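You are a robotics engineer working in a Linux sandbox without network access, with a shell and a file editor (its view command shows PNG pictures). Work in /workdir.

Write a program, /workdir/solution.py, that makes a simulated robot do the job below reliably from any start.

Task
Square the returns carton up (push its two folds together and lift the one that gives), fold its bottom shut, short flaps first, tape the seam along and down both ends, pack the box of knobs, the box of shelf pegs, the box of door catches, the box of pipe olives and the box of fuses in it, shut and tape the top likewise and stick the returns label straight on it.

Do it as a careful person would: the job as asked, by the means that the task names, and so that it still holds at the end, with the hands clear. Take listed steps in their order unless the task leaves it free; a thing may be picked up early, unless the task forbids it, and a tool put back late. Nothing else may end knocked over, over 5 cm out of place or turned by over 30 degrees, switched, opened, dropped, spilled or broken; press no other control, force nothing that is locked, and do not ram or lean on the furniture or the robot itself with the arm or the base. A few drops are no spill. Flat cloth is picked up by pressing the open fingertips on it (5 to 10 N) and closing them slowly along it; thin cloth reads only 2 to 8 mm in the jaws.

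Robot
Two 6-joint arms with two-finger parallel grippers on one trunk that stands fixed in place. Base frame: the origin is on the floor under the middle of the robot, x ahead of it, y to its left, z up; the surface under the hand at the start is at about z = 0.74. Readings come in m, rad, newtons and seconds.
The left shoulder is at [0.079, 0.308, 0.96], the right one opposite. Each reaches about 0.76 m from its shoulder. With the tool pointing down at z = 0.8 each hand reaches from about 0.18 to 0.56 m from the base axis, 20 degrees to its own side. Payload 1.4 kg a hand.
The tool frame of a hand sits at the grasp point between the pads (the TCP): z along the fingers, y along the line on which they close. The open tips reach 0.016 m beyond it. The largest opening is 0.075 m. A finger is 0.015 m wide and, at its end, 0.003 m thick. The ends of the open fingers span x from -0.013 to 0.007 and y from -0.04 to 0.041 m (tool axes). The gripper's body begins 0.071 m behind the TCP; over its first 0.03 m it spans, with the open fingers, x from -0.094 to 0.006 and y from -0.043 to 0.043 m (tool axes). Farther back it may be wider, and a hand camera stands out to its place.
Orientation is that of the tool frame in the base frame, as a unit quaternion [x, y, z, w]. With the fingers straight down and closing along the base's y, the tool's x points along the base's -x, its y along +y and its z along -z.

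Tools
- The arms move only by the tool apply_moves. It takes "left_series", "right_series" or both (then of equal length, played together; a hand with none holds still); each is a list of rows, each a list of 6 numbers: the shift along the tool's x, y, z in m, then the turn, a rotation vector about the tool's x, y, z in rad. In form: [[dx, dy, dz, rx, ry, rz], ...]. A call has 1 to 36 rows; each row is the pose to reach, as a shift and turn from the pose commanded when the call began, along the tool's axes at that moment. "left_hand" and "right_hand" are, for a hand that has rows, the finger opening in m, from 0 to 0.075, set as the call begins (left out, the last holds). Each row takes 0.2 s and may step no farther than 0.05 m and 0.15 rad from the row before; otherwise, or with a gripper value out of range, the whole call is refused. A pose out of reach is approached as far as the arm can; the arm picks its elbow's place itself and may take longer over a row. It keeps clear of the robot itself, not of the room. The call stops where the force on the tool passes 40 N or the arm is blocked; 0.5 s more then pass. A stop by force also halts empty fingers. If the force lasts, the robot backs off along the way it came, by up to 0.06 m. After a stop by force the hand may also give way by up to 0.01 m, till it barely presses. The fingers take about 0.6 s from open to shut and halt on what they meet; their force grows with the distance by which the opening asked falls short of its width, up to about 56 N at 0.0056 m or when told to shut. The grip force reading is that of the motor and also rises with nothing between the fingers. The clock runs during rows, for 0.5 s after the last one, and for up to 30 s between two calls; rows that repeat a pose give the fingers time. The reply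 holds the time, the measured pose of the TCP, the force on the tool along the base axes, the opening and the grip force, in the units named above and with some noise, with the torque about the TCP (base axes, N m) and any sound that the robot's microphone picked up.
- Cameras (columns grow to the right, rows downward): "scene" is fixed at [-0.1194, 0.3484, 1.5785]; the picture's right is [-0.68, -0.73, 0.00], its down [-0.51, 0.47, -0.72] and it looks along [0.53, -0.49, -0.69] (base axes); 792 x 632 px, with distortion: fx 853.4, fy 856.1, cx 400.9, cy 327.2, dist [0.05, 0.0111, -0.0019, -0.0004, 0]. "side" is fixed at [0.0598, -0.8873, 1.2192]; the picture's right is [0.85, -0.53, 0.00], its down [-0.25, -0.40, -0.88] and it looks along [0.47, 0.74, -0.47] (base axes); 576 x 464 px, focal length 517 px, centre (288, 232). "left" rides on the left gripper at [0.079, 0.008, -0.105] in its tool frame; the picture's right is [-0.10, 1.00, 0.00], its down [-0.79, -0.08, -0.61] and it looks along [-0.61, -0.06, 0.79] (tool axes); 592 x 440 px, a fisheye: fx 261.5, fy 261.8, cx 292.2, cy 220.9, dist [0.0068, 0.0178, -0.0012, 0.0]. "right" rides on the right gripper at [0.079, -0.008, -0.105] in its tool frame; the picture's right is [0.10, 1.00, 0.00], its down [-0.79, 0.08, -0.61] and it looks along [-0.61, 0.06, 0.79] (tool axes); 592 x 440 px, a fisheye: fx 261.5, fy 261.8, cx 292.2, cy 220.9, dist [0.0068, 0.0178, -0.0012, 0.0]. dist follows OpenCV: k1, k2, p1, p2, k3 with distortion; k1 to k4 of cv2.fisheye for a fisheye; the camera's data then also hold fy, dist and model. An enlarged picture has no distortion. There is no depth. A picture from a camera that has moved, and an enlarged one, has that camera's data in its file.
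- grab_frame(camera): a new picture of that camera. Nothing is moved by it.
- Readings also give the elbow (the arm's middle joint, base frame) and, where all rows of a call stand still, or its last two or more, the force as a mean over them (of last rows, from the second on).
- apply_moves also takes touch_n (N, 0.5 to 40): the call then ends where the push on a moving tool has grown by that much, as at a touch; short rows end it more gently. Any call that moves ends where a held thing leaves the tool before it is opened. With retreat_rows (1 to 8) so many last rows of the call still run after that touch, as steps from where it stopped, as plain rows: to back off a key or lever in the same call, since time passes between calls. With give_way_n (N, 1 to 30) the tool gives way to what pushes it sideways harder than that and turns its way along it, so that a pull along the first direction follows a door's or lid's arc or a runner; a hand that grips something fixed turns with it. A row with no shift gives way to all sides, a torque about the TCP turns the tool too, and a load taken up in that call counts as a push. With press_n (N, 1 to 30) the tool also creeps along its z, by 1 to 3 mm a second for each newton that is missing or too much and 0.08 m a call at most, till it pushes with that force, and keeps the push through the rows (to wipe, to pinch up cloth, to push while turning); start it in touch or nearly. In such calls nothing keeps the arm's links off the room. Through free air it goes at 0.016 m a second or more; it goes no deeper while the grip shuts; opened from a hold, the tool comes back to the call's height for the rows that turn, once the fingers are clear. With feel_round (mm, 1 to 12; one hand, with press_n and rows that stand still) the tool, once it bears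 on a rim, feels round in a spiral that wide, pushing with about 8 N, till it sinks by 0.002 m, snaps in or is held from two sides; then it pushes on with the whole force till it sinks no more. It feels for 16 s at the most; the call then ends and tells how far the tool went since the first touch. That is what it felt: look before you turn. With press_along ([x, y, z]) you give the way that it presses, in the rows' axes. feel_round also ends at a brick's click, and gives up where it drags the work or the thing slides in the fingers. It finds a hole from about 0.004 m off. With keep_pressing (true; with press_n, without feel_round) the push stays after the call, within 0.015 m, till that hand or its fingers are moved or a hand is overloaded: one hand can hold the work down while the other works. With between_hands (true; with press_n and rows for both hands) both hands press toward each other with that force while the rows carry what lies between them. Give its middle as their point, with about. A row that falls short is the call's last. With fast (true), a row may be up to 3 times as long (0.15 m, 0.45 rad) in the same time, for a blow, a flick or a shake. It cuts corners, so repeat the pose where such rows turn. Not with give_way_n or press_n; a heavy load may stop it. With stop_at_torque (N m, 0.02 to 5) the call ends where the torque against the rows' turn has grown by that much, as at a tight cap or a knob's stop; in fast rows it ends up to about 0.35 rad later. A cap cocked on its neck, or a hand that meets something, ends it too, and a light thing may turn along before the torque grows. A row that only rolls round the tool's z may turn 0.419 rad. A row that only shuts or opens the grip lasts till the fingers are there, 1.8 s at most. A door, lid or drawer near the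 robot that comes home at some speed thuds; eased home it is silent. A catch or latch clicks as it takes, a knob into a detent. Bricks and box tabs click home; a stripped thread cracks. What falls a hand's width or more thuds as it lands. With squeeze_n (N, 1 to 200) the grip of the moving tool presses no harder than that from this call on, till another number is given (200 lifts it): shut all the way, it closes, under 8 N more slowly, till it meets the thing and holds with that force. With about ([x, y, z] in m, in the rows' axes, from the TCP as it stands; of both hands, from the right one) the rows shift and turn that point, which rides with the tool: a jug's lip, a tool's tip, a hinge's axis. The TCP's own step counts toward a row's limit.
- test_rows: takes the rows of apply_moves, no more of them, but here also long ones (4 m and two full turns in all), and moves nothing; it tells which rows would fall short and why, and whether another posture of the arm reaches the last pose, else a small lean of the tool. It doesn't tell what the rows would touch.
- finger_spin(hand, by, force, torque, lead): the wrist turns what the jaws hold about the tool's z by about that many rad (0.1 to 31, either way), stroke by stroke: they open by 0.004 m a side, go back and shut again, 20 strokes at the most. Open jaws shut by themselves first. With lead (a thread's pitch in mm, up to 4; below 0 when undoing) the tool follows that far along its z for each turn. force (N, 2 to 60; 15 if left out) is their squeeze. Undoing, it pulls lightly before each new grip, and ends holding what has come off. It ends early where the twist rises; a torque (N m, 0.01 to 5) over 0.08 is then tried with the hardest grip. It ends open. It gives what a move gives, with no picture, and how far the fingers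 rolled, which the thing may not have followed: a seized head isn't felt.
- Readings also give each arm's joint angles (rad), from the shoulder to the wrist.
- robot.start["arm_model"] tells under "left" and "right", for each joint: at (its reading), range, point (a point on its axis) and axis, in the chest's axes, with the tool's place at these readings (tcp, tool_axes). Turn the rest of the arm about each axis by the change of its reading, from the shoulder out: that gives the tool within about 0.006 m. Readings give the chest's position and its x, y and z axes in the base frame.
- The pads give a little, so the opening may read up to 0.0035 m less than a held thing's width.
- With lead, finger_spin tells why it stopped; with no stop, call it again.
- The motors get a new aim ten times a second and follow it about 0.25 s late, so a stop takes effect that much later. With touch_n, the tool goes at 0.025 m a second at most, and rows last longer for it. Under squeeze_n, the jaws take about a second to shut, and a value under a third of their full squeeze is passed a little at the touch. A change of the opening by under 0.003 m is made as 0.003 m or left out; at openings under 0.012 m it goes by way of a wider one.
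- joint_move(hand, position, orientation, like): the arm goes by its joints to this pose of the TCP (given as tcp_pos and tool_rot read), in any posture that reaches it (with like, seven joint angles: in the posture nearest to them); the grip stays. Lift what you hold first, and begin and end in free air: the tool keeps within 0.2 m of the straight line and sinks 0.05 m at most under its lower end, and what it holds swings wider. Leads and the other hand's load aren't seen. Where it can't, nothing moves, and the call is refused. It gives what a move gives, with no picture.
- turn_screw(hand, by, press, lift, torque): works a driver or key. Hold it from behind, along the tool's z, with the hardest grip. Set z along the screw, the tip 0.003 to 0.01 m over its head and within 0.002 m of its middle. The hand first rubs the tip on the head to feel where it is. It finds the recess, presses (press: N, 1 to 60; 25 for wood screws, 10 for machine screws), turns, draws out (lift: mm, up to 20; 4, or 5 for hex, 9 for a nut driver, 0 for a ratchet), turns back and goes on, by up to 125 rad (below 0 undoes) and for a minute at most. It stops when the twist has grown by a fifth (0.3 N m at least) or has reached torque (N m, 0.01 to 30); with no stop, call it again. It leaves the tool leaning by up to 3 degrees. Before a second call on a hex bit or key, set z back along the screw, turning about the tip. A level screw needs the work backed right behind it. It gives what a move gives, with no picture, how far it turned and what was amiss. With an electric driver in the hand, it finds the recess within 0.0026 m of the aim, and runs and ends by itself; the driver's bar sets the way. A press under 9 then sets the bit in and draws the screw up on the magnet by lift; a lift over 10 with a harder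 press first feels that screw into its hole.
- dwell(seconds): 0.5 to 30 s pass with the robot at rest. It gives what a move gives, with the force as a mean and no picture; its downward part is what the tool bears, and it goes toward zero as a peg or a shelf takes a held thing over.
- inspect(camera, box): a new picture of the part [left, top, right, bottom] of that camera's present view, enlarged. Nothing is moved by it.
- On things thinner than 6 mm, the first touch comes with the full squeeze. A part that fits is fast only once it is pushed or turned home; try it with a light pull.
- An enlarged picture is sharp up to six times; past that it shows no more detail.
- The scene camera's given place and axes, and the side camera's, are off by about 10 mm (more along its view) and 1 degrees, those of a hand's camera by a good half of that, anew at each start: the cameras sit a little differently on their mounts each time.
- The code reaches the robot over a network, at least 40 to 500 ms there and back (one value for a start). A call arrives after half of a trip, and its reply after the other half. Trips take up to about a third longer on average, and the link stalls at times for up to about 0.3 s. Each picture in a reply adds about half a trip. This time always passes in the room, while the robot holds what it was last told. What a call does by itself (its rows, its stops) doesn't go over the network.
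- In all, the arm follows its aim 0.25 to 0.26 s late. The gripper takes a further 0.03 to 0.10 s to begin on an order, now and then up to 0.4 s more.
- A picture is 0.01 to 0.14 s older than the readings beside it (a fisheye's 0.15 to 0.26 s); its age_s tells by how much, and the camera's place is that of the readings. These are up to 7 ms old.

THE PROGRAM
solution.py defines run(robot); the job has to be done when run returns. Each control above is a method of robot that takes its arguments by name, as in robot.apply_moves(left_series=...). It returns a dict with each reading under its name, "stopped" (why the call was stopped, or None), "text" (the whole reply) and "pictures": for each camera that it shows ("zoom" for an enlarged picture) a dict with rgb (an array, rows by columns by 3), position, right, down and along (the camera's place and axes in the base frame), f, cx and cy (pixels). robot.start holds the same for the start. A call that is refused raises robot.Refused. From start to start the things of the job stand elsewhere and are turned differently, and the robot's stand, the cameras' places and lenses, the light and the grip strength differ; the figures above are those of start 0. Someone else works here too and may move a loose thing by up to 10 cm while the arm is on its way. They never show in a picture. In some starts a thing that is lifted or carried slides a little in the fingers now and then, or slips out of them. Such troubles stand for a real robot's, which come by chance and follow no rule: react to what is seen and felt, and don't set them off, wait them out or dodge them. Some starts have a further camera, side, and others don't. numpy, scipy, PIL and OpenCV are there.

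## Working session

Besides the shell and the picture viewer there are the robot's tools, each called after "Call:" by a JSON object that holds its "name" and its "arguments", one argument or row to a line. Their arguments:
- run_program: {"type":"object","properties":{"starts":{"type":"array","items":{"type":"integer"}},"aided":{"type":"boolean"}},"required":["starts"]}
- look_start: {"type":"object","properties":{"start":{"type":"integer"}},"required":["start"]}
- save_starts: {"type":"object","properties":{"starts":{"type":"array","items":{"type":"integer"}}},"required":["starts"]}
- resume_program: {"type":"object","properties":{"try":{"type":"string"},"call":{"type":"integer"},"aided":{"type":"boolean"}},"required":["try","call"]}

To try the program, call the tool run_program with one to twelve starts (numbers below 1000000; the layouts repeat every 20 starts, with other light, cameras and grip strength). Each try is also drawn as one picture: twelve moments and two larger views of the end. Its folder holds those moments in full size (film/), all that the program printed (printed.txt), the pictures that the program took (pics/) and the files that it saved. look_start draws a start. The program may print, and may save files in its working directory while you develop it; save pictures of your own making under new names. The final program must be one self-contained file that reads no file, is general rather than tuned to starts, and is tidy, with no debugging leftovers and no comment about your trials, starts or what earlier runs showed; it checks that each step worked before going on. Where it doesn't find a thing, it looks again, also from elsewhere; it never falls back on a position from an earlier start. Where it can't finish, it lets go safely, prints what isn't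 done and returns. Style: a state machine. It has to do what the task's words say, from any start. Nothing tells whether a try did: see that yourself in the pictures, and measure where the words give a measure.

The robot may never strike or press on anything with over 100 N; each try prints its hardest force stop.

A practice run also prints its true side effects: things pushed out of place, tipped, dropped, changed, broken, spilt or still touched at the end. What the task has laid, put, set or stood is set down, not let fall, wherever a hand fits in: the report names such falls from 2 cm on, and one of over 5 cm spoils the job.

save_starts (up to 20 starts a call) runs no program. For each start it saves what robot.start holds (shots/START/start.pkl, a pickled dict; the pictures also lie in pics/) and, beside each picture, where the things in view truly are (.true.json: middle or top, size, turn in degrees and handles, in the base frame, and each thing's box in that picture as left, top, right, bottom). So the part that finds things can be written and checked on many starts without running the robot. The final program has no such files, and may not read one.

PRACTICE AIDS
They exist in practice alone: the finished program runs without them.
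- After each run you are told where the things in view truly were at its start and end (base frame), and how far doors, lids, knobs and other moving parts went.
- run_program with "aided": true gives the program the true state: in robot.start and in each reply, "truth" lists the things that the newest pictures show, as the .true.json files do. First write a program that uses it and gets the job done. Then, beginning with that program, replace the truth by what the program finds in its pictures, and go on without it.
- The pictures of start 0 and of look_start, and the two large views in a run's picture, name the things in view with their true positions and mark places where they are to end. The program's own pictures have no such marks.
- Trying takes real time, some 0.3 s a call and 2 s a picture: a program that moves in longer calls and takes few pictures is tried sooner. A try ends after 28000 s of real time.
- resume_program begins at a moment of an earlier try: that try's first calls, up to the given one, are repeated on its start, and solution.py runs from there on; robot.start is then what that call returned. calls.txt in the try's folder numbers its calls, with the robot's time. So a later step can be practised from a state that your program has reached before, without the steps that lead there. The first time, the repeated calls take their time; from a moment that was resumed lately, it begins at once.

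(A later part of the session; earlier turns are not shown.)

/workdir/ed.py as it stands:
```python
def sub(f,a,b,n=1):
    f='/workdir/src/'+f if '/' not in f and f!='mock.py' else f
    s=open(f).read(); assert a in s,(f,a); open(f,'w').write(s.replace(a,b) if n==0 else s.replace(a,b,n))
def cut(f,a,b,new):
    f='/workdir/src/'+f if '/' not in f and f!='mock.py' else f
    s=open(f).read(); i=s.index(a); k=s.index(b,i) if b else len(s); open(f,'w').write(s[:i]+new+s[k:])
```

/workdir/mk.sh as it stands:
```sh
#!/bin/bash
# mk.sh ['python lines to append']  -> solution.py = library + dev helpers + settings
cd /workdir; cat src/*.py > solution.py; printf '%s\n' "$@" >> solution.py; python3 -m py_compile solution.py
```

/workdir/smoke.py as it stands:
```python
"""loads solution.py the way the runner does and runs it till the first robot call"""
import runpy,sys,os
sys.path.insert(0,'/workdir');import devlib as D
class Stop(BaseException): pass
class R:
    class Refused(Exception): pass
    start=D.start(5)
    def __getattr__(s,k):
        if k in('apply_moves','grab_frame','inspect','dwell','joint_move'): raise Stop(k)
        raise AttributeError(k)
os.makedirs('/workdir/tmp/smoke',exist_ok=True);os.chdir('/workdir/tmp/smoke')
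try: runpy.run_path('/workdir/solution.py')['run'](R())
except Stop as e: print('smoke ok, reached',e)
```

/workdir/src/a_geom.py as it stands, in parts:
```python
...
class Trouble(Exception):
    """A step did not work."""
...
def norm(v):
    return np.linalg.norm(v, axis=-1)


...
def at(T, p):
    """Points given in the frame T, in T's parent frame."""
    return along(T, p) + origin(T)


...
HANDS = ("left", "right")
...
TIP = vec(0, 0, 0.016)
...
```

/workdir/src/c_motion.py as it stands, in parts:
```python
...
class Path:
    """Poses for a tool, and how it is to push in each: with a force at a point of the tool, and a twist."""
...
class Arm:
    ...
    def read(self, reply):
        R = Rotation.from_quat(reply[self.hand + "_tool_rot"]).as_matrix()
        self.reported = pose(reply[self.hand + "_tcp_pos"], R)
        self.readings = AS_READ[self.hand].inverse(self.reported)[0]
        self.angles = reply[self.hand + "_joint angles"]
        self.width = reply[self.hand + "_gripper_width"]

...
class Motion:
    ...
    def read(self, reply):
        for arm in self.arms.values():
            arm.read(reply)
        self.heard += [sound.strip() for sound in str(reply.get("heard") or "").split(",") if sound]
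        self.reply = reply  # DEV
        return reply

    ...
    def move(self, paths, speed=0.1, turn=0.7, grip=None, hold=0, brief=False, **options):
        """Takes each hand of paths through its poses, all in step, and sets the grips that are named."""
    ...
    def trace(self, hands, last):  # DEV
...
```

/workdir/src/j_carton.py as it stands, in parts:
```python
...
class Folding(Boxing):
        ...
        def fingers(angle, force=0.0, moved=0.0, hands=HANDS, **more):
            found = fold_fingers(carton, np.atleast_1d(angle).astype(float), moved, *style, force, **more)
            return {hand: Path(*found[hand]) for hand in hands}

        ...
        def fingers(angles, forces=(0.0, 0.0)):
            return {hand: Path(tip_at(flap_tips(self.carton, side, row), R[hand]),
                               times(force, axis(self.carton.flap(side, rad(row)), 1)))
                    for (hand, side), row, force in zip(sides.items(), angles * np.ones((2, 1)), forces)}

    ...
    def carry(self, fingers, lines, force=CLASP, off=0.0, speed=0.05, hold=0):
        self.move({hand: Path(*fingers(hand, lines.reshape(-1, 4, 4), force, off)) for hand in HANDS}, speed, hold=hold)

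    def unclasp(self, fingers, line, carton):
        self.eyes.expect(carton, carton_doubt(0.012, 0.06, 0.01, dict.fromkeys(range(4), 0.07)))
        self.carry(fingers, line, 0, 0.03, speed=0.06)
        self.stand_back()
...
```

View /workdir/tmp/a.png

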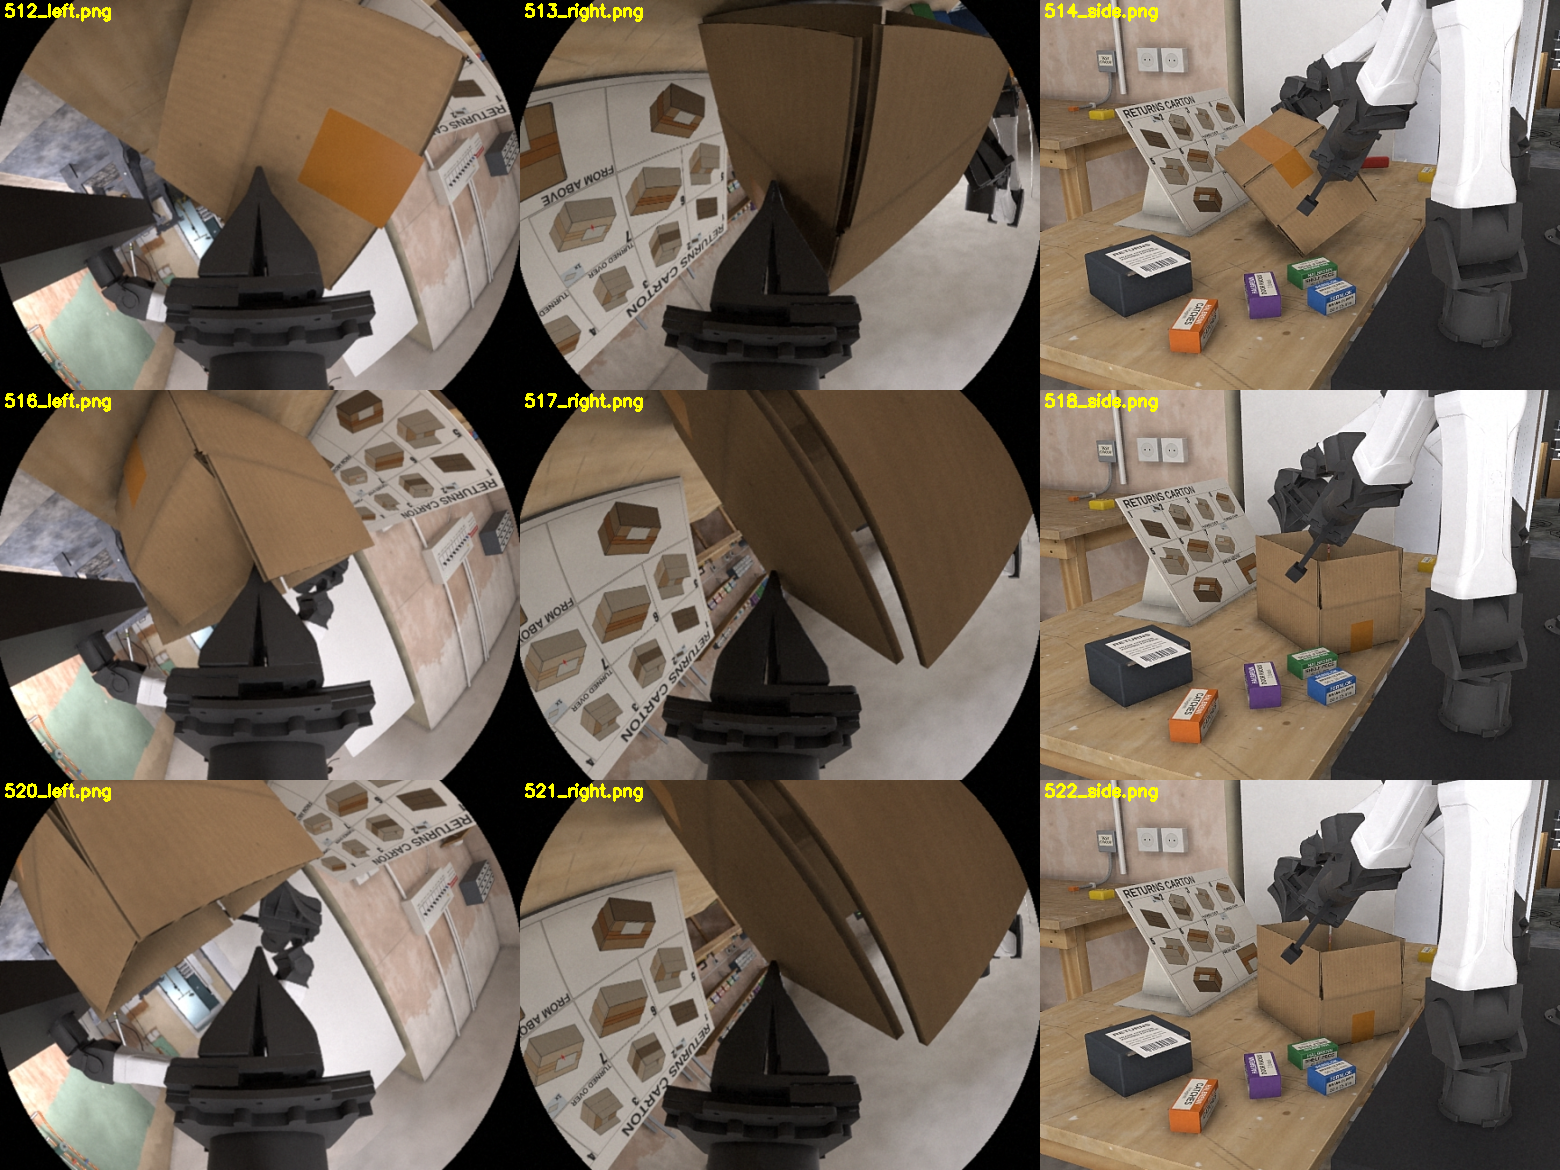

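```bash
cd /workdir && cat tmp/q7.py; ./py tmp/q7.py | cut -c1-230 | tail -50
```

```text
import re,glob,collections,numpy as np
for f in sorted(glob.glob('runs/06[5-9]*/trace.txt')+glob.glob('runs/07*/trace.txt')+glob.glob('runs/08*/trace.txt')):
    L=open(f).read().split('\n')
    for i,l in enumerate(L):
        if 'plan turn the carton over' not in l: continue
        out=[];last=None
        for j in range(i,min(i+45,len(L))):
            if 'clasp misses' in L[j]: last=j
            if '===' in L[j]: break
        if last is None: continue
        for l2 in L[last+1:last+4]:
            out.append(' '.join(m for m in re.findall(r'e=(\[[-\d,]+\])',l2)))
        big=max(abs(int(v)) for v in re.findall(r'-?\d+',' '.join(out)) or [0])
        print(f[5:17],L[last].split('misses')[1],'|'.join(out), L[i-2].split('clasp left')[-1][-34:], '<<<' if big>20 else '')
065_start181  [[0.2, 0.2, 0.7], [-0.2, -0.2, -0.3]] [-7,-2,6] [2,-3,-6]|[5,-14,40] [-9,15,-7]|[14,-26,69] [-7,19,20]  0.024 0.7 [ 0.66 -0.66 -0.34] <<<
065_start187  [[0.3, 0.3, -2.5], [-0.0, -0.0, 1.1]] [-5,0,3] [1,-3,-1]|[-5,2,6] [2,-1,1]|[1,3,3] [1,-4,2]  0.015 0.7 [ 0.47 -0.81 -0.34] 
065_start189  [[0.2, 0.2, -1.5], [0.4, 0.3, 0.0]] [-7,-1,4] [3,-2,-2]|[-5,3,4] [5,0,0]|[-1,2,4] [4,-1,1]  0.012 0.7 [ 0.47 -0.81 -0.34] 
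065_start193  [[-0.6, -0.6, -3.6], [1.3, 1.3, 0.6]] [-1,-2,-1] [2,-3,1]|[-5,0,-4] [2,-1,1]|[0,0,2] [3,-3,2]  0.014 0.7 [ 0.47 -0.81 -0.34] 
065_start195  [[1.4, 1.1, -3.9], [0.2, 0.2, 0.2]] [-4,0,-5] [0,-1,0]|[-2,4,-8] [1,1,5]|[2,1,2] [0,-3,2]  0.014 0.7 [ 0.47 -0.81 -0.34] 
065_start197  [[-0.3, -0.2, 0.1], [-0.1, -0.1, 0.5]] [-2,3,-1] [0,-3,-2]|[-1,6,-3] [2,0,3]|[3,5,5] [2,-3,2]  0.014 0.7 [ 0.24 -0.91 -0.34] 
065_start200  [[0.8, 0.7, 0.1], [0.5, 0.4, 0.2]] [-7,-2,4] [2,-2,0]|[-6,1,3] [2,0,2]|[-1,0,5] [3,-3,1]  0.012 0.7 [ 0.47 -0.81 -0.34] 
065_start202  [[0.5, 0.4, -3.2], [-0.6, -0.5, -2.5]] [10,-19,37] [-15,23,0]|[12,-19,44] [-19,23,2]|[23,-35,96] [-22,31,0]  0.013 0.7 [ 0.66 -0.66 -0.34] <<<
065_start206  [[-0.1, -0.1, 0.4], [0.8, 0.7, 1.6]] [-4,-3,8] [0,2,-1]|[9,-19,53] [-16,18,-4]|[20,-33,94] [-16,27,-2]  0.013 0.7 [ 0.66 -0.66 -0.34] <<<
065_start212  [[0.9, 0.7, -1.7], [0.3, 0.2, 0.6]] [7,-14,33] [-7,20,0]|[9,-18,53] [-16,18,-4]|[20,-36,96] [-17,26,0]  0.013 0.7 [ 0.66 -0.66 -0.34] <<<
065_start216  [[1.0, 0.8, 0.0], [0.6, 0.5, -0.9]] [-5,0,3] [1,-1,-1]|[-4,2,4] [1,-1,1]|[0,2,5] [1,-2,-2]  0.018 0.7 [ 0.47 -0.81 -0.34] 
065_start219  [[-0.0, -0.0, -2.4], [0.4, 0.3, 0.3]] [-4,2,-5] [1,-1,2]|[-1,5,-8] [2,1,4]|[4,3,4] [0,-5,0]  0.013 0.7 [ 0.24 -0.91 -0.34] 
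068_start223  [[1.3, 1.2, -1.2], [0.4, 0.3, 0.7]] [-4,-1,4] [2,-1,1]|[-4,1,4] [3,-1,0]|[2,2,5] [2,-2,6]  0.013 0.7 [ 0.47 -0.81 -0.34] 
068_start224  [[-0.8, -0.6, -1.5], [1.0, 0.8, 1.2]] [-3,3,0] [2,-5,-1]|[-2,5,0] [4,-2,3]|[1,3,5] [2,-6,2]  0.014 0.7 [ 0.24 -0.91 -0.34] 
068_start226  [[1.0, 0.9, 0.2], [0.3, 0.3, -0.2]] [8,-18,37] [-12,27,2]|[8,-20,50] [-15,20,-1]|[12,-28,57] [-17,28,1]  0.013 0.7 [ 0.66 -0.66 -0.34] <<<
068_start231  [[0.7, 0.6, 0.6], [0.6, 0.5, 1.2]] [-8,-5,9] [4,-2,0]|[-9,-4,13] [2,-3,-1]|[-4,-2,7] [1,-5,4]  0.013 0.7 [ 0.47 -0.81 -0.34] 
068_start233  [[-2.4, -1.9, -0.3], [1.3, 1.1, -0.8]] [2,2,-5] [1,-4,0]|[-6,1,-8] [2,-1,4]|[3,4,3] [0,-3,1]  0.014 0.7 [ 0.25 -0.95 -0.17] 
068_start237  [[-0.8, -0.7, -0.8], [-0.0, -0.0, 2.6]] [-3,2,-11] [2,-3,6]|[-2,7,-12] [1,0,7]|[1,3,-1] [1,-5,8]  0.014 0.7 [ 0.25 -0.95 -0.17] 
068_start238  [[-0.7, -0.5, -0.4], [0.7, 0.5, 1.3]] [-5,-2,9] [1,-4,-2]|[-5,1,14] [3,-2,-1]|[0,2,8] [2,-3,2]  0.013 0.7 [ 0.66 -0.66 -0.34] 
068_start245  [[0.7, 0.6, -0.7], [-0.1, -0.1, 1.0]] [-4,-1,7] [1,-3,-3]|[-6,3,3] [1,1,3]|[1,5,5] [0,-2,2]  0.014 0.7 [ 0.47 -0.81 -0.34] 
068_start247  [[0.9, 0.7, 0.4], [0.8, 0.7, -0.3]] [-7,-4,7] [2,-2,-2]|[-7,-2,7] [3,-1,0]|[-4,-2,3] [3,-2,5]  0.014 0.7 [ 0.47 -0.81 -0.34] 
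068_start250  [[1.0, 0.8, 0.1], [0.9, 0.7, 0.5]] [-6,1,5] [2,-2,0]|[-4,2,8] [3,-1,0]|[1,1,8] [3,-4,3]  0.013 0.7 [ 0.47 -0.81 -0.34] 
070_start226  [[1.1, 1.0, 0.6], [0.4, 0.3, 1.3]] |[-4,-2,3] [-1,-4,-4]|  0.013 0.7 [ 0.66 -0.66 -0.34] 
071_start226  [[1.1, 1.1, -1.1], [0.0, 0.0, -0.4]] |[-6,-5,7] [3,-2,-3]|  0.7 [ 0.43 -0.75 -0.5 ] 0.31 0.44 
073_start266  [[1.6, 1.3, -2.0], [0.2, 0.2, -1.8]] [-8,1,3] [3,-4,-1]|[-6,4,7] [5,-3,1]|[-4,3,4] [4,-6,0]  0.7 [ 0.61 -0.61 -0.5 ] 0.33 0.38 
073_start268  [[1.0, 0.7, -1.3], [0.8, 0.6, 1.6]] [-7,-1,2] [2,-3,-1]|[-9,2,2] [3,2,2]|[-4,0,3] [2,-2,2]  0.7 [ 0.43 -0.75 -0.5 ] 0.37 0.35 
073_start269  [[0.0, 0.0, 0.9], [0.2, 0.2, -0.2]] [-6,1,6] [3,-3,-2]|[-5,4,6] [5,0,2]|[-1,6,4] [3,-2,2]  0.7 [ 0.43 -0.75 -0.5 ] 0.36 0.37 
073_start273  [[0.6, 0.6, -0.3], [0.8, 0.7, -0.8]] [17,-18,48] [-30,30,9]|[17,-23,54] [-22,23,10]|[31,-35,88] [-32,34,10]  0.7 [ 0.43 -0.75 -0.5 ] 0.31 0.44 <<<
073_start274  [[0.9, 0.8, 0.5], [0.1, 0.1, -1.5]] [-6,-1,1] [4,-3,-1]|[-6,4,2] [3,-1,-1]|[-3,2,3] [4,-5,-1] 13 0.7 [ 0.61 -0.61 -0.5 ] 0.3 0.4 
073_start275  [[2.0, 1.8, -1.7], [-0.1, -0.1, 1.1]] [-6,0,0] [2,-2,-1]|[-4,5,3] [2,-1,3]|[-2,4,4] [1,-4,0] 17 0.7 [ 0.61 -0.61 -0.5 ] 0.3 0.4 
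073_start281  [[0.3, 0.3, -3.8], [-0.4, -0.4, -1.1]] [-5,1,1] [1,-3,-3]|[-5,4,-1] [1,1,1]|[2,2,7] [1,-6,4]  0.7 [ 0.47 -0.81 -0.34] 0.27 0.33 
073_start282  [[1.8, 1.5, -0.8], [0.2, 0.2, -0.8]] [-9,-4,6] [3,-4,-2]|[-11,-1,6] [2,-2,0]|[-5,-1,4] [3,-5,2]  0.7 [ 0.43 -0.75 -0.5 ] 0.35 0.38 
073_start287  [[-0.3, -0.3, 0.8], [-0.8, -0.6, -2.4]] [-7,-1,10] [1,-5,-6]|[-7,1,16] [1,-5,-3]|[-2,3,9] [1,-5,0]  0.7 [ 0.43 -0.75 -0.5 ] 0.35 0.38 
073_start292  [[-0.4, -0.4, 1.9], [0.5, 0.5, 0.0]] [-4,0,5] [2,-3,2]|[-2,8,1] [1,-1,3]|[2,6,6] [1,-3,-4] 7 0.7 [ 0.43 -0.75 -0.5 ] 0.3 0.45 
073_start296  [[1.2, 1.2, -0.3], [0.2, 0.2, -0.9]] [-6,-3,2] [2,1,2]|[-6,-1,5] [3,-1,1]|[-1,0,4] [0,-4,-1] 7 0.7 [ 0.43 -0.75 -0.5 ] 0.3 0.46 
073_start299  [[-0.2, -0.2, -0.5], [0.5, 0.4, 1.0]] [-7,-1,5] [3,-3,0]|[-5,3,7] [3,-3,0]|[0,3,9] [3,-5,0]  0.7 [ 0.43 -0.75 -0.5 ] 0.34 0.39 
081_start316  [[-0.2, -0.2, -1.8], [0.9, 0.7, 1.0]] [-9,-2,1] [1,-3,-1]|[-8,0,4] [4,0,3]|[-5,1,1] [1,-2,2]  0.7 [ 0.43 -0.75 -0.5 ] 0.37 0.35 
081_start317  [[-0.1, -0.1, -0.4], [-0.2, -0.1, -0.1]] [-5,1,12] [3,-7,-2]|[-6,3,13] [3,-7,1]|[-2,5,10] [3,-6,3]  0.7 [ 0.43 -0.75 -0.5 ] 0.34 0.39 
081_start318  [[0.4, 0.3, 0.3], [0.7, 0.6, -0.3]] [-9,-3,8] [3,-1,-2]|[-11,-2,9] [2,-1,-3]|[-3,1,5] [2,-3,3]  0.7 [ 0.43 -0.75 -0.5 ] 0.32 0.42 
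081_start319  [[0.3, 0.2, -0.8], [0.8, 0.6, 1.4]] [-4,-1,3] [2,-5,3]|[-2,5,4] [2,-3,2]|[3,4,7] [1,-5,1]  0.7 [ 0.43 -0.75 -0.5 ] 0.35 0.38 
081_start322  [[0.8, 0.6, 0.6], [0.2, 0.2, 0.6]] [-5,-2,4] [1,-2,1]|[-6,2,2] [0,0,1]|[-1,1,5] [0,-3,4]  0.7 [ 0.43 -0.75 -0.5 ] 0.35 0.38 
081_start333  [[0.5, 0.4, -1.7], [-0.1, -0.1, -0.5]] [21,-17,55] [-30,28,6]|[19,-22,59] [-22,23,13]|[32,-36,97] [-35,34,7]  0.7 [ 0.43 -0.75 -0.5 ] 0.31 0.44 <<<
081_start334  [[1.8, 1.5, -0.5], [0.1, 0.1, -0.1]] [-9,-4,4] [5,-3,0]|[-10,-1,7] [4,-1,1]|[-6,3,1] [3,0,8] 7 0.7 [ 0.43 -0.75 -0.5 ] 0.34 0.4 
081_start335  [[0.6, 0.5, -3.7], [0.4, 0.3, 0.8]] [-5,-2,-5] [2,-1,1]|[-2,3,-4] [2,0,5]|[2,1,2] [2,-3,7]  0.7 [ 0.43 -0.75 -0.5 ] 0.32 0.42 
081_start351  [[0.2, 0.2, -1.9], [0.5, 0.4, 0.7]] [-10,0,1] [0,-3,-2]|[-8,2,4] [2,-1,1]|[-1,0,8] [2,-6,2]  0.7 [ 0.43 -0.75 -0.5 ] 0.34 0.39 
081_start368  [[0.3, 0.3, 0.8], [1.0, 0.8, 0.7]] [-8,-1,5] [1,-3,-2]|[-10,0,8] [3,-1,2]|[-4,0,6] [2,-4,-1]  0.7 [ 0.43 -0.75 -0.5 ] 0.35 0.38 
084_start333  [[0.7, 0.7, -2.0], [0.0, 0.0, 0.9]] [-2,2,4] [3,-4,0]||[-2,2,5] [4,-4,3]  0.7 [ 0.43 -0.75 -0.5 ] 0.31 0.44 
```

```bash
cd /workdir && for d in runs/073_* runs/081_*; do echo -n "${d:5} "; grep -B1 -m1 "plan turn the carton over" $d/trace.txt | head -1; done; sed -n 66,78p src/j_carton.py; grep -n "^CLASP\|^END\|^TIP\|^LID" src/*.py; sed -n 540,546p src/j_carton.py; tail -5 solution.py; grep -n "EXPERIMENT" -A25 solution.py | tail -60
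```

```text
073_start266   clasp right 0.013 0.7 [ 0.22  0.84 -0.5 ] 0.29 0.81
073_start268   clasp right 0.015 0.7 [ 0.22  0.84 -0.5 ] 0.31 0.79
073_start269   clasp right 0.014 0.7 [ 0.22  0.84 -0.5 ] 0.3 0.8
073_start273   clasp right 0.01 0.7 [ 0.24  0.91 -0.34] 0.27 0.82
073_start274   clasp right 0.01 0.7 [ 0.22  0.84 -0.5 ] 0.28 0.83
073_start275   clasp right 0.012 0.7 [ 0.24  0.91 -0.34] 0.19 0.83
073_start281   clasp right 0.005 0.7 [ 0.24  0.91 -0.34] 0.17 0.87
073_start282   clasp right 0.014 0.7 [ 0.22  0.84 -0.5 ] 0.29 0.81
073_start287   clasp right 0.014 0.7 [ 0.22  0.84 -0.5 ] 0.29 0.81
073_start292   clasp right 0.009 0.7 [ 0.24  0.91 -0.34] 0.18 0.85
073_start296   clasp right 0.008 0.7 [ 0.24  0.91 -0.34] 0.17 0.86
073_start299   clasp right 0.012 0.7 [ 0.22  0.84 -0.5 ] 0.29 0.82
081_start316   clasp right 0.015 0.7 [ 0.22  0.84 -0.5 ] 0.31 0.79
081_start317   clasp right 0.013 0.7 [ 0.22  0.84 -0.5 ] 0.29 0.82
081_start318   clasp right 0.012 0.7 [ 0.24  0.91 -0.34] 0.19 0.84
081_start319   clasp right 0.014 0.7 [ 0.22  0.84 -0.5 ] 0.3 0.8
081_start322   clasp right 0.014 0.7 [ 0.22  0.84 -0.5 ] 0.29 0.81
081_start332 081_start333   clasp right 0.011 0.7 [ 0.24  0.91 -0.34] 0.27 0.82
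081_start334   clasp right 0.012 0.7 [ 0.22  0.84 -0.5 ] 0.28 0.82
081_start335   clasp right 0.012 0.7 [ 0.24  0.91 -0.34] 0.19 0.84
081_start346 081_start351   clasp right 0.013 0.7 [ 0.22  0.84 -0.5 ] 0.29 0.82
081_start368   clasp right 0.014 0.7 [ 0.22  0.84 -0.5 ] 0.3 0.81

def flap_tips(carton, side, angles):
    """Where a fingertip bears on the outside of a flap."""
    return at(carton.flap(side, rad(angles)), (0, -0.004, 0.066))


def wall_finger(hand, R, half, lines, force=0.0, off=0.0):
    """A closed hand on its side of a carton that reaches some way along some lines: its poses and its push."""
    out = -SIDE[hand] * axis(lines, 0)
    return tip_at(origin(lines) + out * (half - 0.001 + off), R), force * (0.06 * Z - out)


class Folding(Boxing):
src/a_geom.py:198:TIP = vec(0, 0, 0.016)
src/d_things.py:124:LID = HINGE[1] + BOARD / 2
src/j_carton.py:10:END = LENGTH / 2 + BOARD
        self.hanging()  # DEV
        self.carry(fingers, down[1:], speed=0.045)
        self.unclasp(fingers, down[-1], self.carton.placed(self.top_site).grounded())

    def hanging(self):  # DEV
        os.makedirs("see", exist_ok=True); cv2.imwrite(f"see/{self.calls():04d}_hang.jpg", self.robot.grab_frame(camera="scene")["pictures"]["scene"]["rgb"][:, :, ::-1])  # DEV
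                for c in ("left", "right", "side"): job.robot.grab_frame(camera=c)
        raise SystemExit
    if job.state is State.SURVEY: raise SystemExit
    Job.carry = carry
    job.turn()
3545:    try: (EXPERIMENT or Job.run)(job)
3546-    except SystemExit: pass
3547-    except Exception: note("!!! CRASH", traceback.format_exc()); raise
3548:STOP, NO_SIDE, EXPERIMENT, RESUME, DUMP_ONLY = (), True, None, "", False
3549-RESUME="081"
3550-STOP=("PACK",)
3551:def EXPERIMENT(job):
3552-    real = job.carry
3553-    def carry(self, fingers, lines, force=CLASP, off=0.0, speed=0.05, hold=0):
3554-        if hold != 4: return real(fingers, lines, force, off, speed, hold)
3555-        start = job.carton.T @ pose((0, 0.024 * np.sign(at(inv(job.carton.T), origin(lines[0]))[1]), 0.04))
3556-        start[:3, :3] = lines[0, :3, :3]
3557-        L = chained(start, lines)
3558-        for c in ("left", "right"): job.robot.grab_frame(camera=c)
3559-        for i in range(3):
3560-            for s in (0.33, 0.66, 1):
3561-                real(fingers, between(L[i], L[i + 1], s), force, off, speed, 0)
3562-                note("   tips", [(1000 * at(inv(L[0]), at(a.now, TIP))).round().tolist() for a in job.arms.values()])
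3563-                for c in ("left", "right", "side"): job.robot.grab_frame(camera=c)
3564-        raise SystemExit
3565-    if job.state is State.SURVEY: raise SystemExit
3566-    Job.carry = carry
3567-    job.turn()
```

```bash
cd /workdir && grep -n "CLASP" src/j_carton.py | head -3 && ./py - <<'E'
from ed import *
sub('j_carton.py','''        self.move({hand: Path(*fingers(hand, lines.reshape(-1, 4, 4), force, off)) for hand in HANDS}, speed, hold=hold)
''','''        self.move({hand: Path(*fingers(hand, lines.reshape(-1, 4, 4), force, off)) for hand in HANDS}, speed, hold=hold)
        left, right = self.arms.values()
        if force and math.dist(at(left.now, TIP), at(right.now, TIP)) < math.dist(at(left.goal, TIP), at(right.goal, TIP)) - 0.022:
            raise Trouble("the carton is not between the fingertips")
''')
E
sed -n '/def fall_back/,/def give_up/p' src/m_job.py; sed -n '/def turn(self)/,/^    def pack/p' src/m_job.py; sed -n '/    def move(/,/    def [a-z]*(/p' src/c_motion.py
```

```text
8:FOLD_PUSH, HARD_PUSH, CLASP = 13, 27, 8.5
464:                poses, push = wall_finger(hand, R, half, line, CLASP)
496:    def carry(self, fingers, lines, force=CLASP, off=0.0, speed=0.05, hold=0):
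    def fall_back(self):
        """Looks at the carton after some trouble, and gives the state that suits it."""
        self.set_down()
        if self.state is not State.SURVEY:
            self.eyes.loosen(carton_doubt(0.008, 0.06, 0.04, dict.fromkeys(range(4), 0.1)))
            self.stand_back()
            self.watch(sure=0.8)
        if self.state in (State.SQUARE, State.STAND) and not self.on_end() and self.carton.corner < rad(78):
            return State.CLEAR if self.carton.corner < rad(45) else State.SQUARE
        if self.state in (State.STAND, State.BOTTOM_SHORT, State.BOTTOM_LONG):
            return max(self.state, State.BOTTOM_SHORT) if self.on_end() else State.STAND
        if self.state in (State.BOTTOM_TAPE, State.TOP_TAPE) and self.least(LONG) < 38:
            return State(self.state - 1)
        if self.state >= State.PEEL:
            return {"fed": State.PEEL, "held": State.LAY, "laid": State.PRESS}[self.label_is]
        return self.state

    def clear(self):
        self.bottom_site, self.top_site = self.choose_site(BOTTOM_SITES, 0.16), self.choose_site(TOP_SITES, 0.1)
        self.make_room(self.keep_out() + self.berth(), open_carton(self.top_site))

    def seal(self):
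        if self.taped is not self.state:
            self.tape()
        if not self.check_tape():
            self.taped = None
            if self.tries[self.state] < 2:
                raise Trouble("the tape has gaps")
            print("The tape may still have gaps.")

    def turn(self):
        if self.least(LONG) > 70:
            self.eyes.expect(self.carton.folded(range(4), SHUT).upended(), carton_doubt(0.003, 0.015))
        if not self.on_end():
            self.turn_over()
        if not self.on_end():
            raise Trouble("the carton isn't upright")

    def pack_next(self):
        waiting = [name for name in BOXES if name not in self.packed]
        if waiting:
            self.straighten()
            self.centre()
            if not self.over_carton(waiting[0]) and self.out_of_reach(waiting[0]):
                self.draw_off(waiting[0])
            self.pack(waiting[0])
            if waiting[0] not in self.packed:
                raise Trouble(f"the {waiting[0]} isn't in the carton")
            self.tries[self.state] = 0
            return State.PACK

    def back_off(self):
        """Takes the load off both hands and sets down what they hold."""
        for step in (self.ease_off, self.set_down):
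            try:
                step()
            except self.mishaps as trouble:
                note("!!! in recovery", step.__name__, trouble)  # DEV
                print(f"While backing off: {trouble}.")

    def give_up(self):
    def turn(self):
        if self.least(LONG) > 70:
            self.eyes.expect(self.carton.folded(range(4), SHUT).upended(), carton_doubt(0.003, 0.015))
        if not self.on_end():
            self.turn_over()
        if not self.on_end():
            raise Trouble("the carton isn't upright")

    def pack_next(self):
    def move(self, paths, speed=0.1, turn=0.7, grip=None, hold=0, brief=False, **options):
        """Takes each hand of paths through its poses, all in step, and sets the grips that are named."""
        paths = {hand: path if isinstance(path, Path) else Path(path) for hand, path in paths.items()}
        count = max([len(path.poses) for path in paths.values()] + [1])
        ways, lengths = {}, np.zeros(count)
        for hand in {*paths, *(grip or ())}:
            arm = self.arms[hand]
            poses, wrench = arm.goal[None], arm.wrench[None]
            if hand in paths:
                poses, wrench = np.concatenate([poses, paths[hand].poses]), np.vstack([wrench, paths[hand].wrench])
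            index = np.minimum(np.arange(count + 1), len(poses) - 1)
            ways[hand] = poses[index], wrench[index]
            told = arm.linkage.forward(arm.bearing(*ways[hand])[1])
            distance, angle = gap(told[:-1], told[1:])
            lengths = np.max([lengths, distance / (speed * ROW_TIME), angle / (turn * ROW_TIME)], 0)
        marks = np.concatenate([[0], np.cumsum(lengths + 1e-6)])
        stops = [0] + [marks[i + 1] for i in range(count) if i == count - 1 or lengths[i:i + 2].max() > 1]
        rows = np.concatenate([np.linspace(a, b, math.ceil(b - a) + 1)[1:] for a, b in zip(stops, stops[1:])])
        place = np.interp(np.pad(rows, (0, hold), "edge"), marks, np.arange(count + 1))
        i = np.minimum(place.astype(int), count - 1)
        s = place - i
        self.send({hand: self.arms[hand].commands(between(poses[i], poses[i + 1], s),
                                                  wrench[i] + times(s, wrench[i + 1] - wrench[i]), brief)
                   for hand, (poses, wrench) in ways.items()}, grip, **options)

    def send(self, postures, grip=None, tested=False, **options):
```

```bash
cd /workdir && cat > tmp/q8.py <<'E'
import re,glob,numpy as np
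out=[]
for f in sorted(glob.glob('runs/06[5-9]*/trace.txt')+glob.glob('runs/07*/trace.txt')+glob.glob('runs/08*/trace.txt')):
    L=open(f).read().split('\n')
    for i,l in enumerate(L):
        if 'clasp misses' in l:
            for l2 in (L[i-1],L[i+1]):
                m=re.findall(r'p=\[([-\d,]+)\] e=\[([-\d,]+)\]',l2)
                if len(m)==2:
                    (p,e),(q,g)=[[np.array(eval(x)) for x in k] for k in m]
                    out.append((round(np.linalg.norm(p-q)-np.linalg.norm(p-e-q+g)),f[5:17],round(np.linalg.norm(p-q))))
print(sorted(out)[:24], len(out))
E
./py tmp/q8.py
./mk.sh 'STOP=("PACK",)' 'RESUME="081"' 'def EXPERIMENT(job):
    if job.state is State.SURVEY: raise SystemExit
    src = Job.plan_clasp
    real_aimed = globals()["aimed"]
    def plan(self, lines, half=END):
        def fewer(*a):
            R = real_aimed(*a)
            return R[np.abs(R.reshape(-1, 3, 3)[:, 2, 2] + 0.34) > 0.02]
        globals()["aimed"] = fewer
        try: return src(self, lines, half)
        finally: globals()["aimed"] = real_aimed
    Job.plan_clasp = plan
    job.turn()' && ./py smoke.py | tail -3
```

```text
[(-63, '073_start273', 205), (-61, '081_start333', 206), (-46, '065_start202', 223), (-44, '068_start226', 225), (-33, '065_start212', 236), (-1, '065_start206', 267), (-1, '068_start238', 284), (0, '071_start226', 282), (0, '073_start292', 284), (0, '081_start319', 284), (0, '081_start322', 283), (1, '065_start189', 286), (1, '068_start223', 286), (1, '068_start231', 285), (1, '070_start226', 286), (1, '073_start266', 285), (1, '073_start275', 284), (1, '073_start287', 285), (1, '073_start299', 285), (1, '081_start316', 284), (1, '081_start333', 285), (1, '081_start334', 286), (1, '081_start368', 285), (2, '065_start202', 270)] 178
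```

```bash
cd /workdir && cat smoke.py; ./py smoke.py; echo rc=$?
```

```text
"""loads solution.py the way the runner does and runs it till the first robot call"""
import runpy,sys,os
sys.path.insert(0,'/workdir');import devlib as D
class Stop(BaseException): pass
class R:
    class Refused(Exception): pass
    start=D.start(5)
    def __getattr__(s,k):
        if k in('apply_moves','grab_frame','inspect','dwell','joint_move'): raise Stop(k)
        raise AttributeError(k)
os.makedirs('/workdir/tmp/smoke',exist_ok=True);os.chdir('/workdir/tmp/smoke')
try: runpy.run_path('/workdir/solution.py')['run'](R())
except Stop as e: print('smoke ok, reached',e)
rc=0
```

Call:
{"name": "resume_program", "arguments": {
  "try": "081_start333",
  "call": 421,
  "aided": true
}}

```text
start 333: the program ran to its end; ended at 714 s after 26 calls; force stops 0; side effects: none; picture: runs/085_start333/film.png
truly, at the start (base frame, m): returns carton middle [0.362, -0.171, 0.742], turned -79.0 degrees; box of knobs middle [0.525, 0.057, 0.758], turned -89.0 degrees; returns carton inside top [0.318, -0.18, 0.828], turned -79.0 degrees; box of shelf pegs middle [0.335, 0.051, 0.755], turned 55.0 degrees; box of door catches middle [0.417, 0.268, 0.757], turned 106.0 degrees; box of pipe olives middle [0.443, 0.054, 0.756], turned -95.0 degrees; box of fuses middle [0.616, 0.065, 0.754], turned -147.0 degrees; returns label middle [0.536, 0.209, 0.815], turned -112.0 degrees; returns carton front bottom flap middle [0.27, -0.189, 0.742], turned to 0.0 degrees (shut 90.0, open 0.0); returns carton left bottom flap middle [0.267, -0.154, 0.749], turned to 0.0 degrees (shut 90.0, open 0.0); returns carton left wall middle [0.355, -0.136, 0.749], turned to 2.0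 degrees (shut 90.0, open 0.0); returns carton back bottom flap middle [0.304, -0.356, 0.752], turned to 0.0 degrees (shut 90.0, open 0.0); returns carton back wall middle [0.396, -0.337, 0.752], turned to 178.0 degrees (shut 90.0, open 0.0); returns carton front top flap middle [0.454, -0.152, 0.742], turned to 0.0 degrees (shut 90.0, open 0.0); returns carton left top flap middle [0.443, -0.118, 0.749], turned to 0.0 degrees (shut 90.0, open 0.0); returns carton right bottom flap middle [0.314, -0.389, 0.745], turned to -0.0 degrees (shut 90.0, open 0.0)
truly, at the end (base frame, m): returns carton middle [0.53, -0.1, 0.792], turned -54.0 degrees; box of knobs middle [0.373, 0.157, 0.758], turned -56.0 degrees; returns carton inside top [0.46, -0.151, 0.748], turned -54.0 degrees; box of shelf pegs middle [0.335, 0.051, 0.755], turned 55.0 degrees; box of door catches middle [0.417, 0.268, 0.757], turned 106.0 degrees; box of pipe olives middle [0.276, 0.118, 0.756], turned -120.0 degrees; box of fuses middle [0.282, -0.651, 0.754], turned 91.0 degrees; returns label middle [0.536, 0.209, 0.815], turned -112.0 degrees; returns carton back top flap middle [0.39, -0.204, 0.886], turned to -0.4 degrees (shut 90.0, open 0.0); returns carton left top flap middle [0.388, -0.054, 0.882], turned to 0.2 degrees (shut 90.0, open 0.0); returns carton right top flap middle [0.533, -0.25, 0.882], turned to 0.0 degrees (shut 90.0, open 0.0); returns carton front top flap middle [0.529, -0.1, 0.886], turned to 1.3 degrees (shut 90.0, open 0.0); returns carton back wall middle [0.391, -0.204, 0.792], turned to 90.3 degrees (shut 90.0, open 0.0); returns carton left wall middle [0.388, -0.054, 0.792], turned to 89.7 degrees (shut 90.0, open 0.0); returns carton right wall middle [0.533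, -0.25, 0.792], turned to 89.7 degrees (shut 90.0, open 0.0); returns carton right bottom flap middle [0.507, -0.215, 0.749], turned to 93.9 degrees (shut 90.0, open 0.0)
truly, parts that move: returns carton front bottom flap turns from 90 (shut) to 0 (open) degrees: 0 at the start, 0 to 90.3 on the way, 90.2 at the end; returns carton left bottom flap turns from 90 (shut) to 0 (open) degrees: 0 at the start, 0 to 90.4 on the way, 90 at the end; returns carton left wall turns from 90 (shut) to 0 (open) degrees: 2 at the start, 2 to 89.7 on the way, 89.7 at the end; returns carton back bottom flap turns from 90 (shut) to 0 (open) degrees: 0 at the start, 0 to 90.3 on the way, 90.2 at the end; returns carton back wall turns from 90 (shut) to 0 (open) degrees: 178 at the start, 90.3 to 178 on the way, 90.3 at the end; returns carton front top flap turns from 90 (shut) to 0 (open) degrees: 0 at the start, 0 to 1.7 on the way, 1.3 at the end; returns carton left top flap turns from 90 (shut) to 0 (open) degrees: 0 at the start, -0.1 to 0.2 on the way, 0.2 at the end; returns carton right bottom flap turns from 90 (shut) to 0 (open) degrees: -0 at the start, -0 to 98 on the way, 93.9 at the end
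```

```bash
cd /workdir; cut -c1-200 runs/085_start333/trace.txt | head -40; sed -n '/def rate/,/^    def [a-z_]*(/p' src/g_bench.py; grep -n "HAND_BALLS\|def hand_balls\|def balls" -A12 src/a_geom.py | head -80
```

```text
resumed /workdir/runs/081_start333/cp_0421_TURN.pkl
  clasp left 0.017 0.7 [ 0.43 -0.75 -0.5 ] 0.31 0.44
  clasp right 0.008 0.7 [ 0.    0.77 -0.64] 0.47 0.68
  plan turn the carton over: 0.0078 (1 of 1)
    [423] t=672.7 l p=[296,-32,845] e=[0,2,0] a=0 F=[0,-1,1] w=0 r p=[513,-282,848] e=[2,0,1] a=1 F=[-1,1,0] w=0
  see watch [427] sc+si+le+ri share 0.94 m 0.94 n 529 0.86/1.00/0.88/1.00 p [ 0.425 -0.141  0.876] wall [ 0.489 -0.083  0.876] yaw -47.0 up -1.00 corner 90 flaps [0, 2, 0, 0] TRUE [0.363, -0.199, 0.87
  see rival [427] sc+si+le+ri share 0.73 m 0.73 n 591 0.59/0.87/0.70/0.74 p [ 0.425 -0.142  0.793] wall [ 0.361 -0.2    0.793] yaw -47.4 up 1.00 corner 90 flaps [-1, 1, 0, 3] TRUE [0.363, -0.199, 0.87
    [428] t=677.3 l p=[308,-47,842] e=[-2,1,-3] a=0 F=[-1,1,1] w=0 r p=[495,-268,845] e=[-2,-1,-2] a=1 F=[3,-3,-1] w=0
    [429] t=678.7 l p=[312,-50,845] e=[2,-1,1] a=0 F=[-1,0,0] w=0 r p=[496,-267,846] e=[-2,0,-1] a=0 F=[1,-1,0] w=0
    [430] t=680.1 l p=[314,-54,840] e=[-2,2,-4] a=1 F=[-2,3,1] w=0 r p=[494,-263,846] e=[4,-3,-1] a=1 F=[2,-2,-1] w=0
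    [431] t=682.6 l p=[313,-53,838] e=[-3,3,-6] a=2 F=[-8,9,0] w=0 r p=[496,-261,847] e=[5,-2,0] a=1 F=[7,-8,-2] w=0
  clasp misses [[-0.3, -0.3, -6.4], [2.0, 1.8, -0.1]]
    [432] t=684.6 l p=[311,-50,844] e=[0,0,0] a=0 F=[1,-2,-1] w=0 r p=[498,-265,849] e=[2,0,3] a=1 F=[-2,0,0] w=0
    [433] t=685.8 l p=[312,-50,847] e=[-1,2,3] a=0 F=[-1,2,-1] w=0 r p=[494,-265,846] e=[0,-1,-1] a=0 F=[2,-1,0] w=0
    [434] t=686.9 l p=[314,-52,847] e=[-2,4,2] a=1 F=[-2,1,1] w=0 r p=[493,-262,845] e=[2,-3,-2] a=1 F=[2,-1,0] w=0
    [435] t=689.3 l p=[313,-51,845] e=[-3,5,1] a=1 F=[-8,8,-1] w=0 r p=[495,-262,846] e=[4,-2,-1] a=2 F=[7,-7,-1] w=0
  clasp misses [[0.5, 0.5, 0.4], [1.4, 1.3, -1.3]]
    [436] t=693.8 l p=[352,-18,921] e=[-2,4,3] a=0 F=[-7,7,-2] w=0 r p=[529,-232,923] e=[1,-7,2] a=2 F=[4,-7,-2] w=0
    [438] t=698.0 l p=[294,-103,918] e=[-4,5,5] a=1 F=[-8,12,0] w=0 r p=[458,-331,910] e=[2,-5,-5] a=2 F=[9,-10,0] w=0
    [440] t=704.4 l p=[402,-24,841] e=[5,8,5] a=2 F=[-4,9,1] w=0 r p=[557,-256,838] e=[2,-7,-1] a=1 F=[9,-9,-1] w=0
    [441] t=707.0 l p=[382,-8,844] e=[3,0,8] a=1 F=[2,-1,-1] w=0 r p=[587,-277,839] e=[14,-4,0] a=7 q=0.71/0.69 F=[-6,4,0] w=0
    [443] t=710.9 l p=[399,49,948] e=[-2,3,-3] a=0 F=[-1,0,0] w=0 r p=[453,-194,975] e=[2,1,3] a=0 F=[4,1,1] w=0
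  see watch [447] sc+si+le+ri share 0.95 m 0.95 n 719 0.98/0.92/0.99/0.89 p [ 0.458 -0.153  0.792] wall [ 0.389 -0.205  0.792] yaw -53.5 up 1.00 corner 90 flaps [-1, 1, 1, -1] TRUE [0.53, -0.1, 0.792]
  see rival [447] sc+si+le+ri share 0.91 m 0.91 n 632 0.97/0.82/0.91/0.93 p [ 0.459 -0.153  0.878] wall [ 0.528 -0.101  0.877] yaw -53.7 up -1.00 corner 90 flaps [0, 0, -1, 1] TRUE [0.53, -0.1, 0.792]
201:HAND_BALLS = np.array([(-0.044, 0, -0.166, 0.036), (-0.044, 0, -0.128, 0.034), (-0.044, 0, -0.092, 0.036),
202-                       (0.085, 0, -0.115, 0.022), (0.05, 0, -0.11, 0.011), (0.02, 0, -0.105, 0.011)]
203-                      + [(x, y, -0.083, 0.02) for x in (-0.076, -0.012) for y in (-0.026, 0.026)])
204-FINGER_BALLS = np.repeat([(-0.052, 0.01, -0.056, 0.018), (-0.032, 0.008, -0.036, 0.014), (-0.01, 0.01, -0.052, 0.016),
205-                          (-0.008, 0.007, -0.026, 0.012), (-0.006, 0.004, -0.006, 0.009), (-0.003, 0.002, 0.009, 0.007)],
206-                         2, axis=0)
207-FOREARM_BALLS = np.array([(0.027, y, 0.051, 0.05) for y in (-0.035, 0.035)]
208-                         + [(x, 0, 0.06, 0.036) for x in (0.086, 0.12, 0.155, 0.19)] + [(0.245, 0, 0.06, 0.048)])
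209-FORE, BODY, CAMERA, FINGERS, TIPS = (slice(*s) for s in ((6, 13), (15, 25), (18, 21), (25, 37), (31, 37)))
210-NO_BALLS = np.zeros((0, 4))
211-
212-
213-def own_weight(Q):
--
295:    def balls(self, Q, width, held=NO_BALLS):
296-        """Middles and radii of the balls that stand for the arm and for what it holds."""
297-        points, turns, T = self.chain(Q)
298-        shoulder, elbow, wrist, centre = np.moveaxis(points[..., 1:5, :], -2, 0)
299-        across, under = turns[..., 1, :], turns[..., 4, :]
300-        line = unit(wrist - elbow)
301-        forearm = pose(elbow, columns(line, across, np.cross(line, across)) @ rot(Y, FOREARM_BEND))
302-        fingers = FINGER_BALLS + (0, width / 2, 0, 0)
303-        fingers[1::2, 1] *= -1
304:        tool = np.vstack([HAND_BALLS, fingers, held])
305-        middles = [np.stack([shoulder + (elbow - shoulder) * s for s in np.linspace(0, 1, 6)], -2),
306-                   all_at(forearm, FOREARM_BALLS[:, :3]),
307-                   np.stack([centre - 0.062 * under, 0.35 * wrist + 0.65 * centre - 0.015 * under], -2), all_at(T, tool[:, :3])]
308-        return np.concatenate(middles, -2), np.concatenate([[0.042] * 5, [0.047], FOREARM_BALLS[:, 3], [0.038, 0.04], tool[:, 3]])
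309-
310-
311-AS_READ = {hand: Linkage(hand) for hand in HANDS}
312-
313-
314-def tip_at(p, R):
315-    """The tool's pose with its fingertips at p."""
316-    return pose(p - R @ TIP, R)
```

```bash
cd /workdir && ./mk.sh 'STOP=("PACK",)' 'RESUME="081"' && ./py smoke.py
```

```text
smoke ok, reached grab_frame
```

Call:
{"name": "resume_program", "arguments": {
  "try": "081_start333",
  "call": 421,
  "aided": true
}}

```text
start 333: the program ran to its end; ended at 713 s after 29 calls; force stops 0; side effects: none; picture: runs/086_start333/film.png
truly, at the start (base frame, m): returns carton middle [0.362, -0.171, 0.742], turned -79.0 degrees; box of knobs middle [0.525, 0.057, 0.758], turned -89.0 degrees; returns carton inside top [0.318, -0.18, 0.828], turned -79.0 degrees; box of shelf pegs middle [0.335, 0.051, 0.755], turned 55.0 degrees; box of door catches middle [0.417, 0.268, 0.757], turned 106.0 degrees; box of pipe olives middle [0.443, 0.054, 0.756], turned -95.0 degrees; box of fuses middle [0.616, 0.065, 0.754], turned -147.0 degrees; returns label middle [0.536, 0.209, 0.815], turned -112.0 degrees; returns carton front bottom flap middle [0.27, -0.189, 0.742], turned to 0.0 degrees (shut 90.0, open 0.0); returns carton left bottom flap middle [0.267, -0.154, 0.749], turned to 0.0 degrees (shut 90.0, open 0.0); returns carton left wall middle [0.355, -0.136, 0.749], turned to 2.0 degrees (shut 90.0, open 0.0); returns carton back bottom flap middle [0.304, -0.356, 0.752], turned to 0.0 degrees (shut 90.0, open 0.0); returns carton back wall middle [0.396, -0.337, 0.752], turned to 178.0 degrees (shut 90.0, open 0.0); returns carton front top flap middle [0.454, -0.152, 0.742], turned to 0.0 degrees (shut 90.0, open 0.0); returns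 carton left top flap middle [0.443, -0.118, 0.749], turned to 0.0 degrees (shut 90.0, open 0.0); returns carton right bottom flap middle [0.314, -0.389, 0.745], turned to -0.0 degrees (shut 90.0, open 0.0)
truly, at the end (base frame, m): returns carton middle [0.417, -0.055, 0.792], turned -29.0 degrees; box of knobs middle [0.373, 0.157, 0.758], turned -56.0 degrees; returns carton inside top [0.375, -0.131, 0.748], turned -29.0 degrees; box of shelf pegs middle [0.335, 0.051, 0.755], turned 55.0 degrees; box of door catches middle [0.417, 0.268, 0.757], turned 106.0 degrees; box of pipe olives middle [0.276, 0.118, 0.756], turned -120.0 degrees; box of fuses middle [0.282, -0.651, 0.754], turned 91.0 degrees; returns label middle [0.536, 0.209, 0.815], turned -112.0 degrees; returns carton back top flap middle [0.333, -0.207, 0.886], turned to -0.1 degrees (shut 90.0, open 0.0); returns carton right top flap middle [0.48, -0.19, 0.882], turned to 1.5 degrees (shut 90.0, open 0.0); returns carton front top flap middle [0.417, -0.055, 0.886], turned to 0.8 degrees (shut 90.0, open 0.0); returns carton left top flap middle [0.271, -0.073, 0.882], turned to 4.3 degrees (shut 90.0, open 0.0); returns carton back wall middle [0.333, -0.207, 0.792], turned to 90.3 degrees (shut 90.0, open 0.0); returns carton right wall middle [0.481, -0.19, 0.792], turned to 89.7 degrees (shut 90.0, open 0.0); returns carton left wall middle [0.268, -0.072, 0.792], turned to 89.7 degrees (shut 90.0, open 0.0); returns carton right bottom flap middle [0.443, -0.169, 0.748], turned to 93.0 degrees (shut 90.0, open 0.0)
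truly, parts that move: returns carton front bottom flap turns from 90 (shut) to 0 (open) degrees: 0 at the start, 0 to 90.3 on the way, 90.2 at the end; returns carton left bottom flap turns from 90 (shut) to 0 (open) degrees: 0 at the start, 0 to 90.4 on the way, 90 at the end; returns carton left wall turns from 90 (shut) to 0 (open) degrees: 2 at the start, 2 to 89.7 on the way, 89.7 at the end; returns carton back bottom flap turns from 90 (shut) to 0 (open) degrees: 0 at the start, 0 to 90.3 on the way, 90.2 at the end; returns carton back wall turns from 90 (shut) to 0 (open) degrees: 178 at the start, 90.3 to 178 on the way, 90.3 at the end; returns carton front top flap turns from 90 (shut) to 0 (open) degrees: 0 at the start, 0 to 1.7 on the way, 0.8 at the end; returns carton left top flap turns from 90 (shut) to 0 (open) degrees: 0 at the start, -0.1 to 4.3 on the way, 4.3 at the end; returns carton right bottom flap turns from 90 (shut) to 0 (open) degrees: -0 at the start, -0 to 98 on the way, 93 at the end
While trying to turn the carton over: the carton is not between the fingertips.
```

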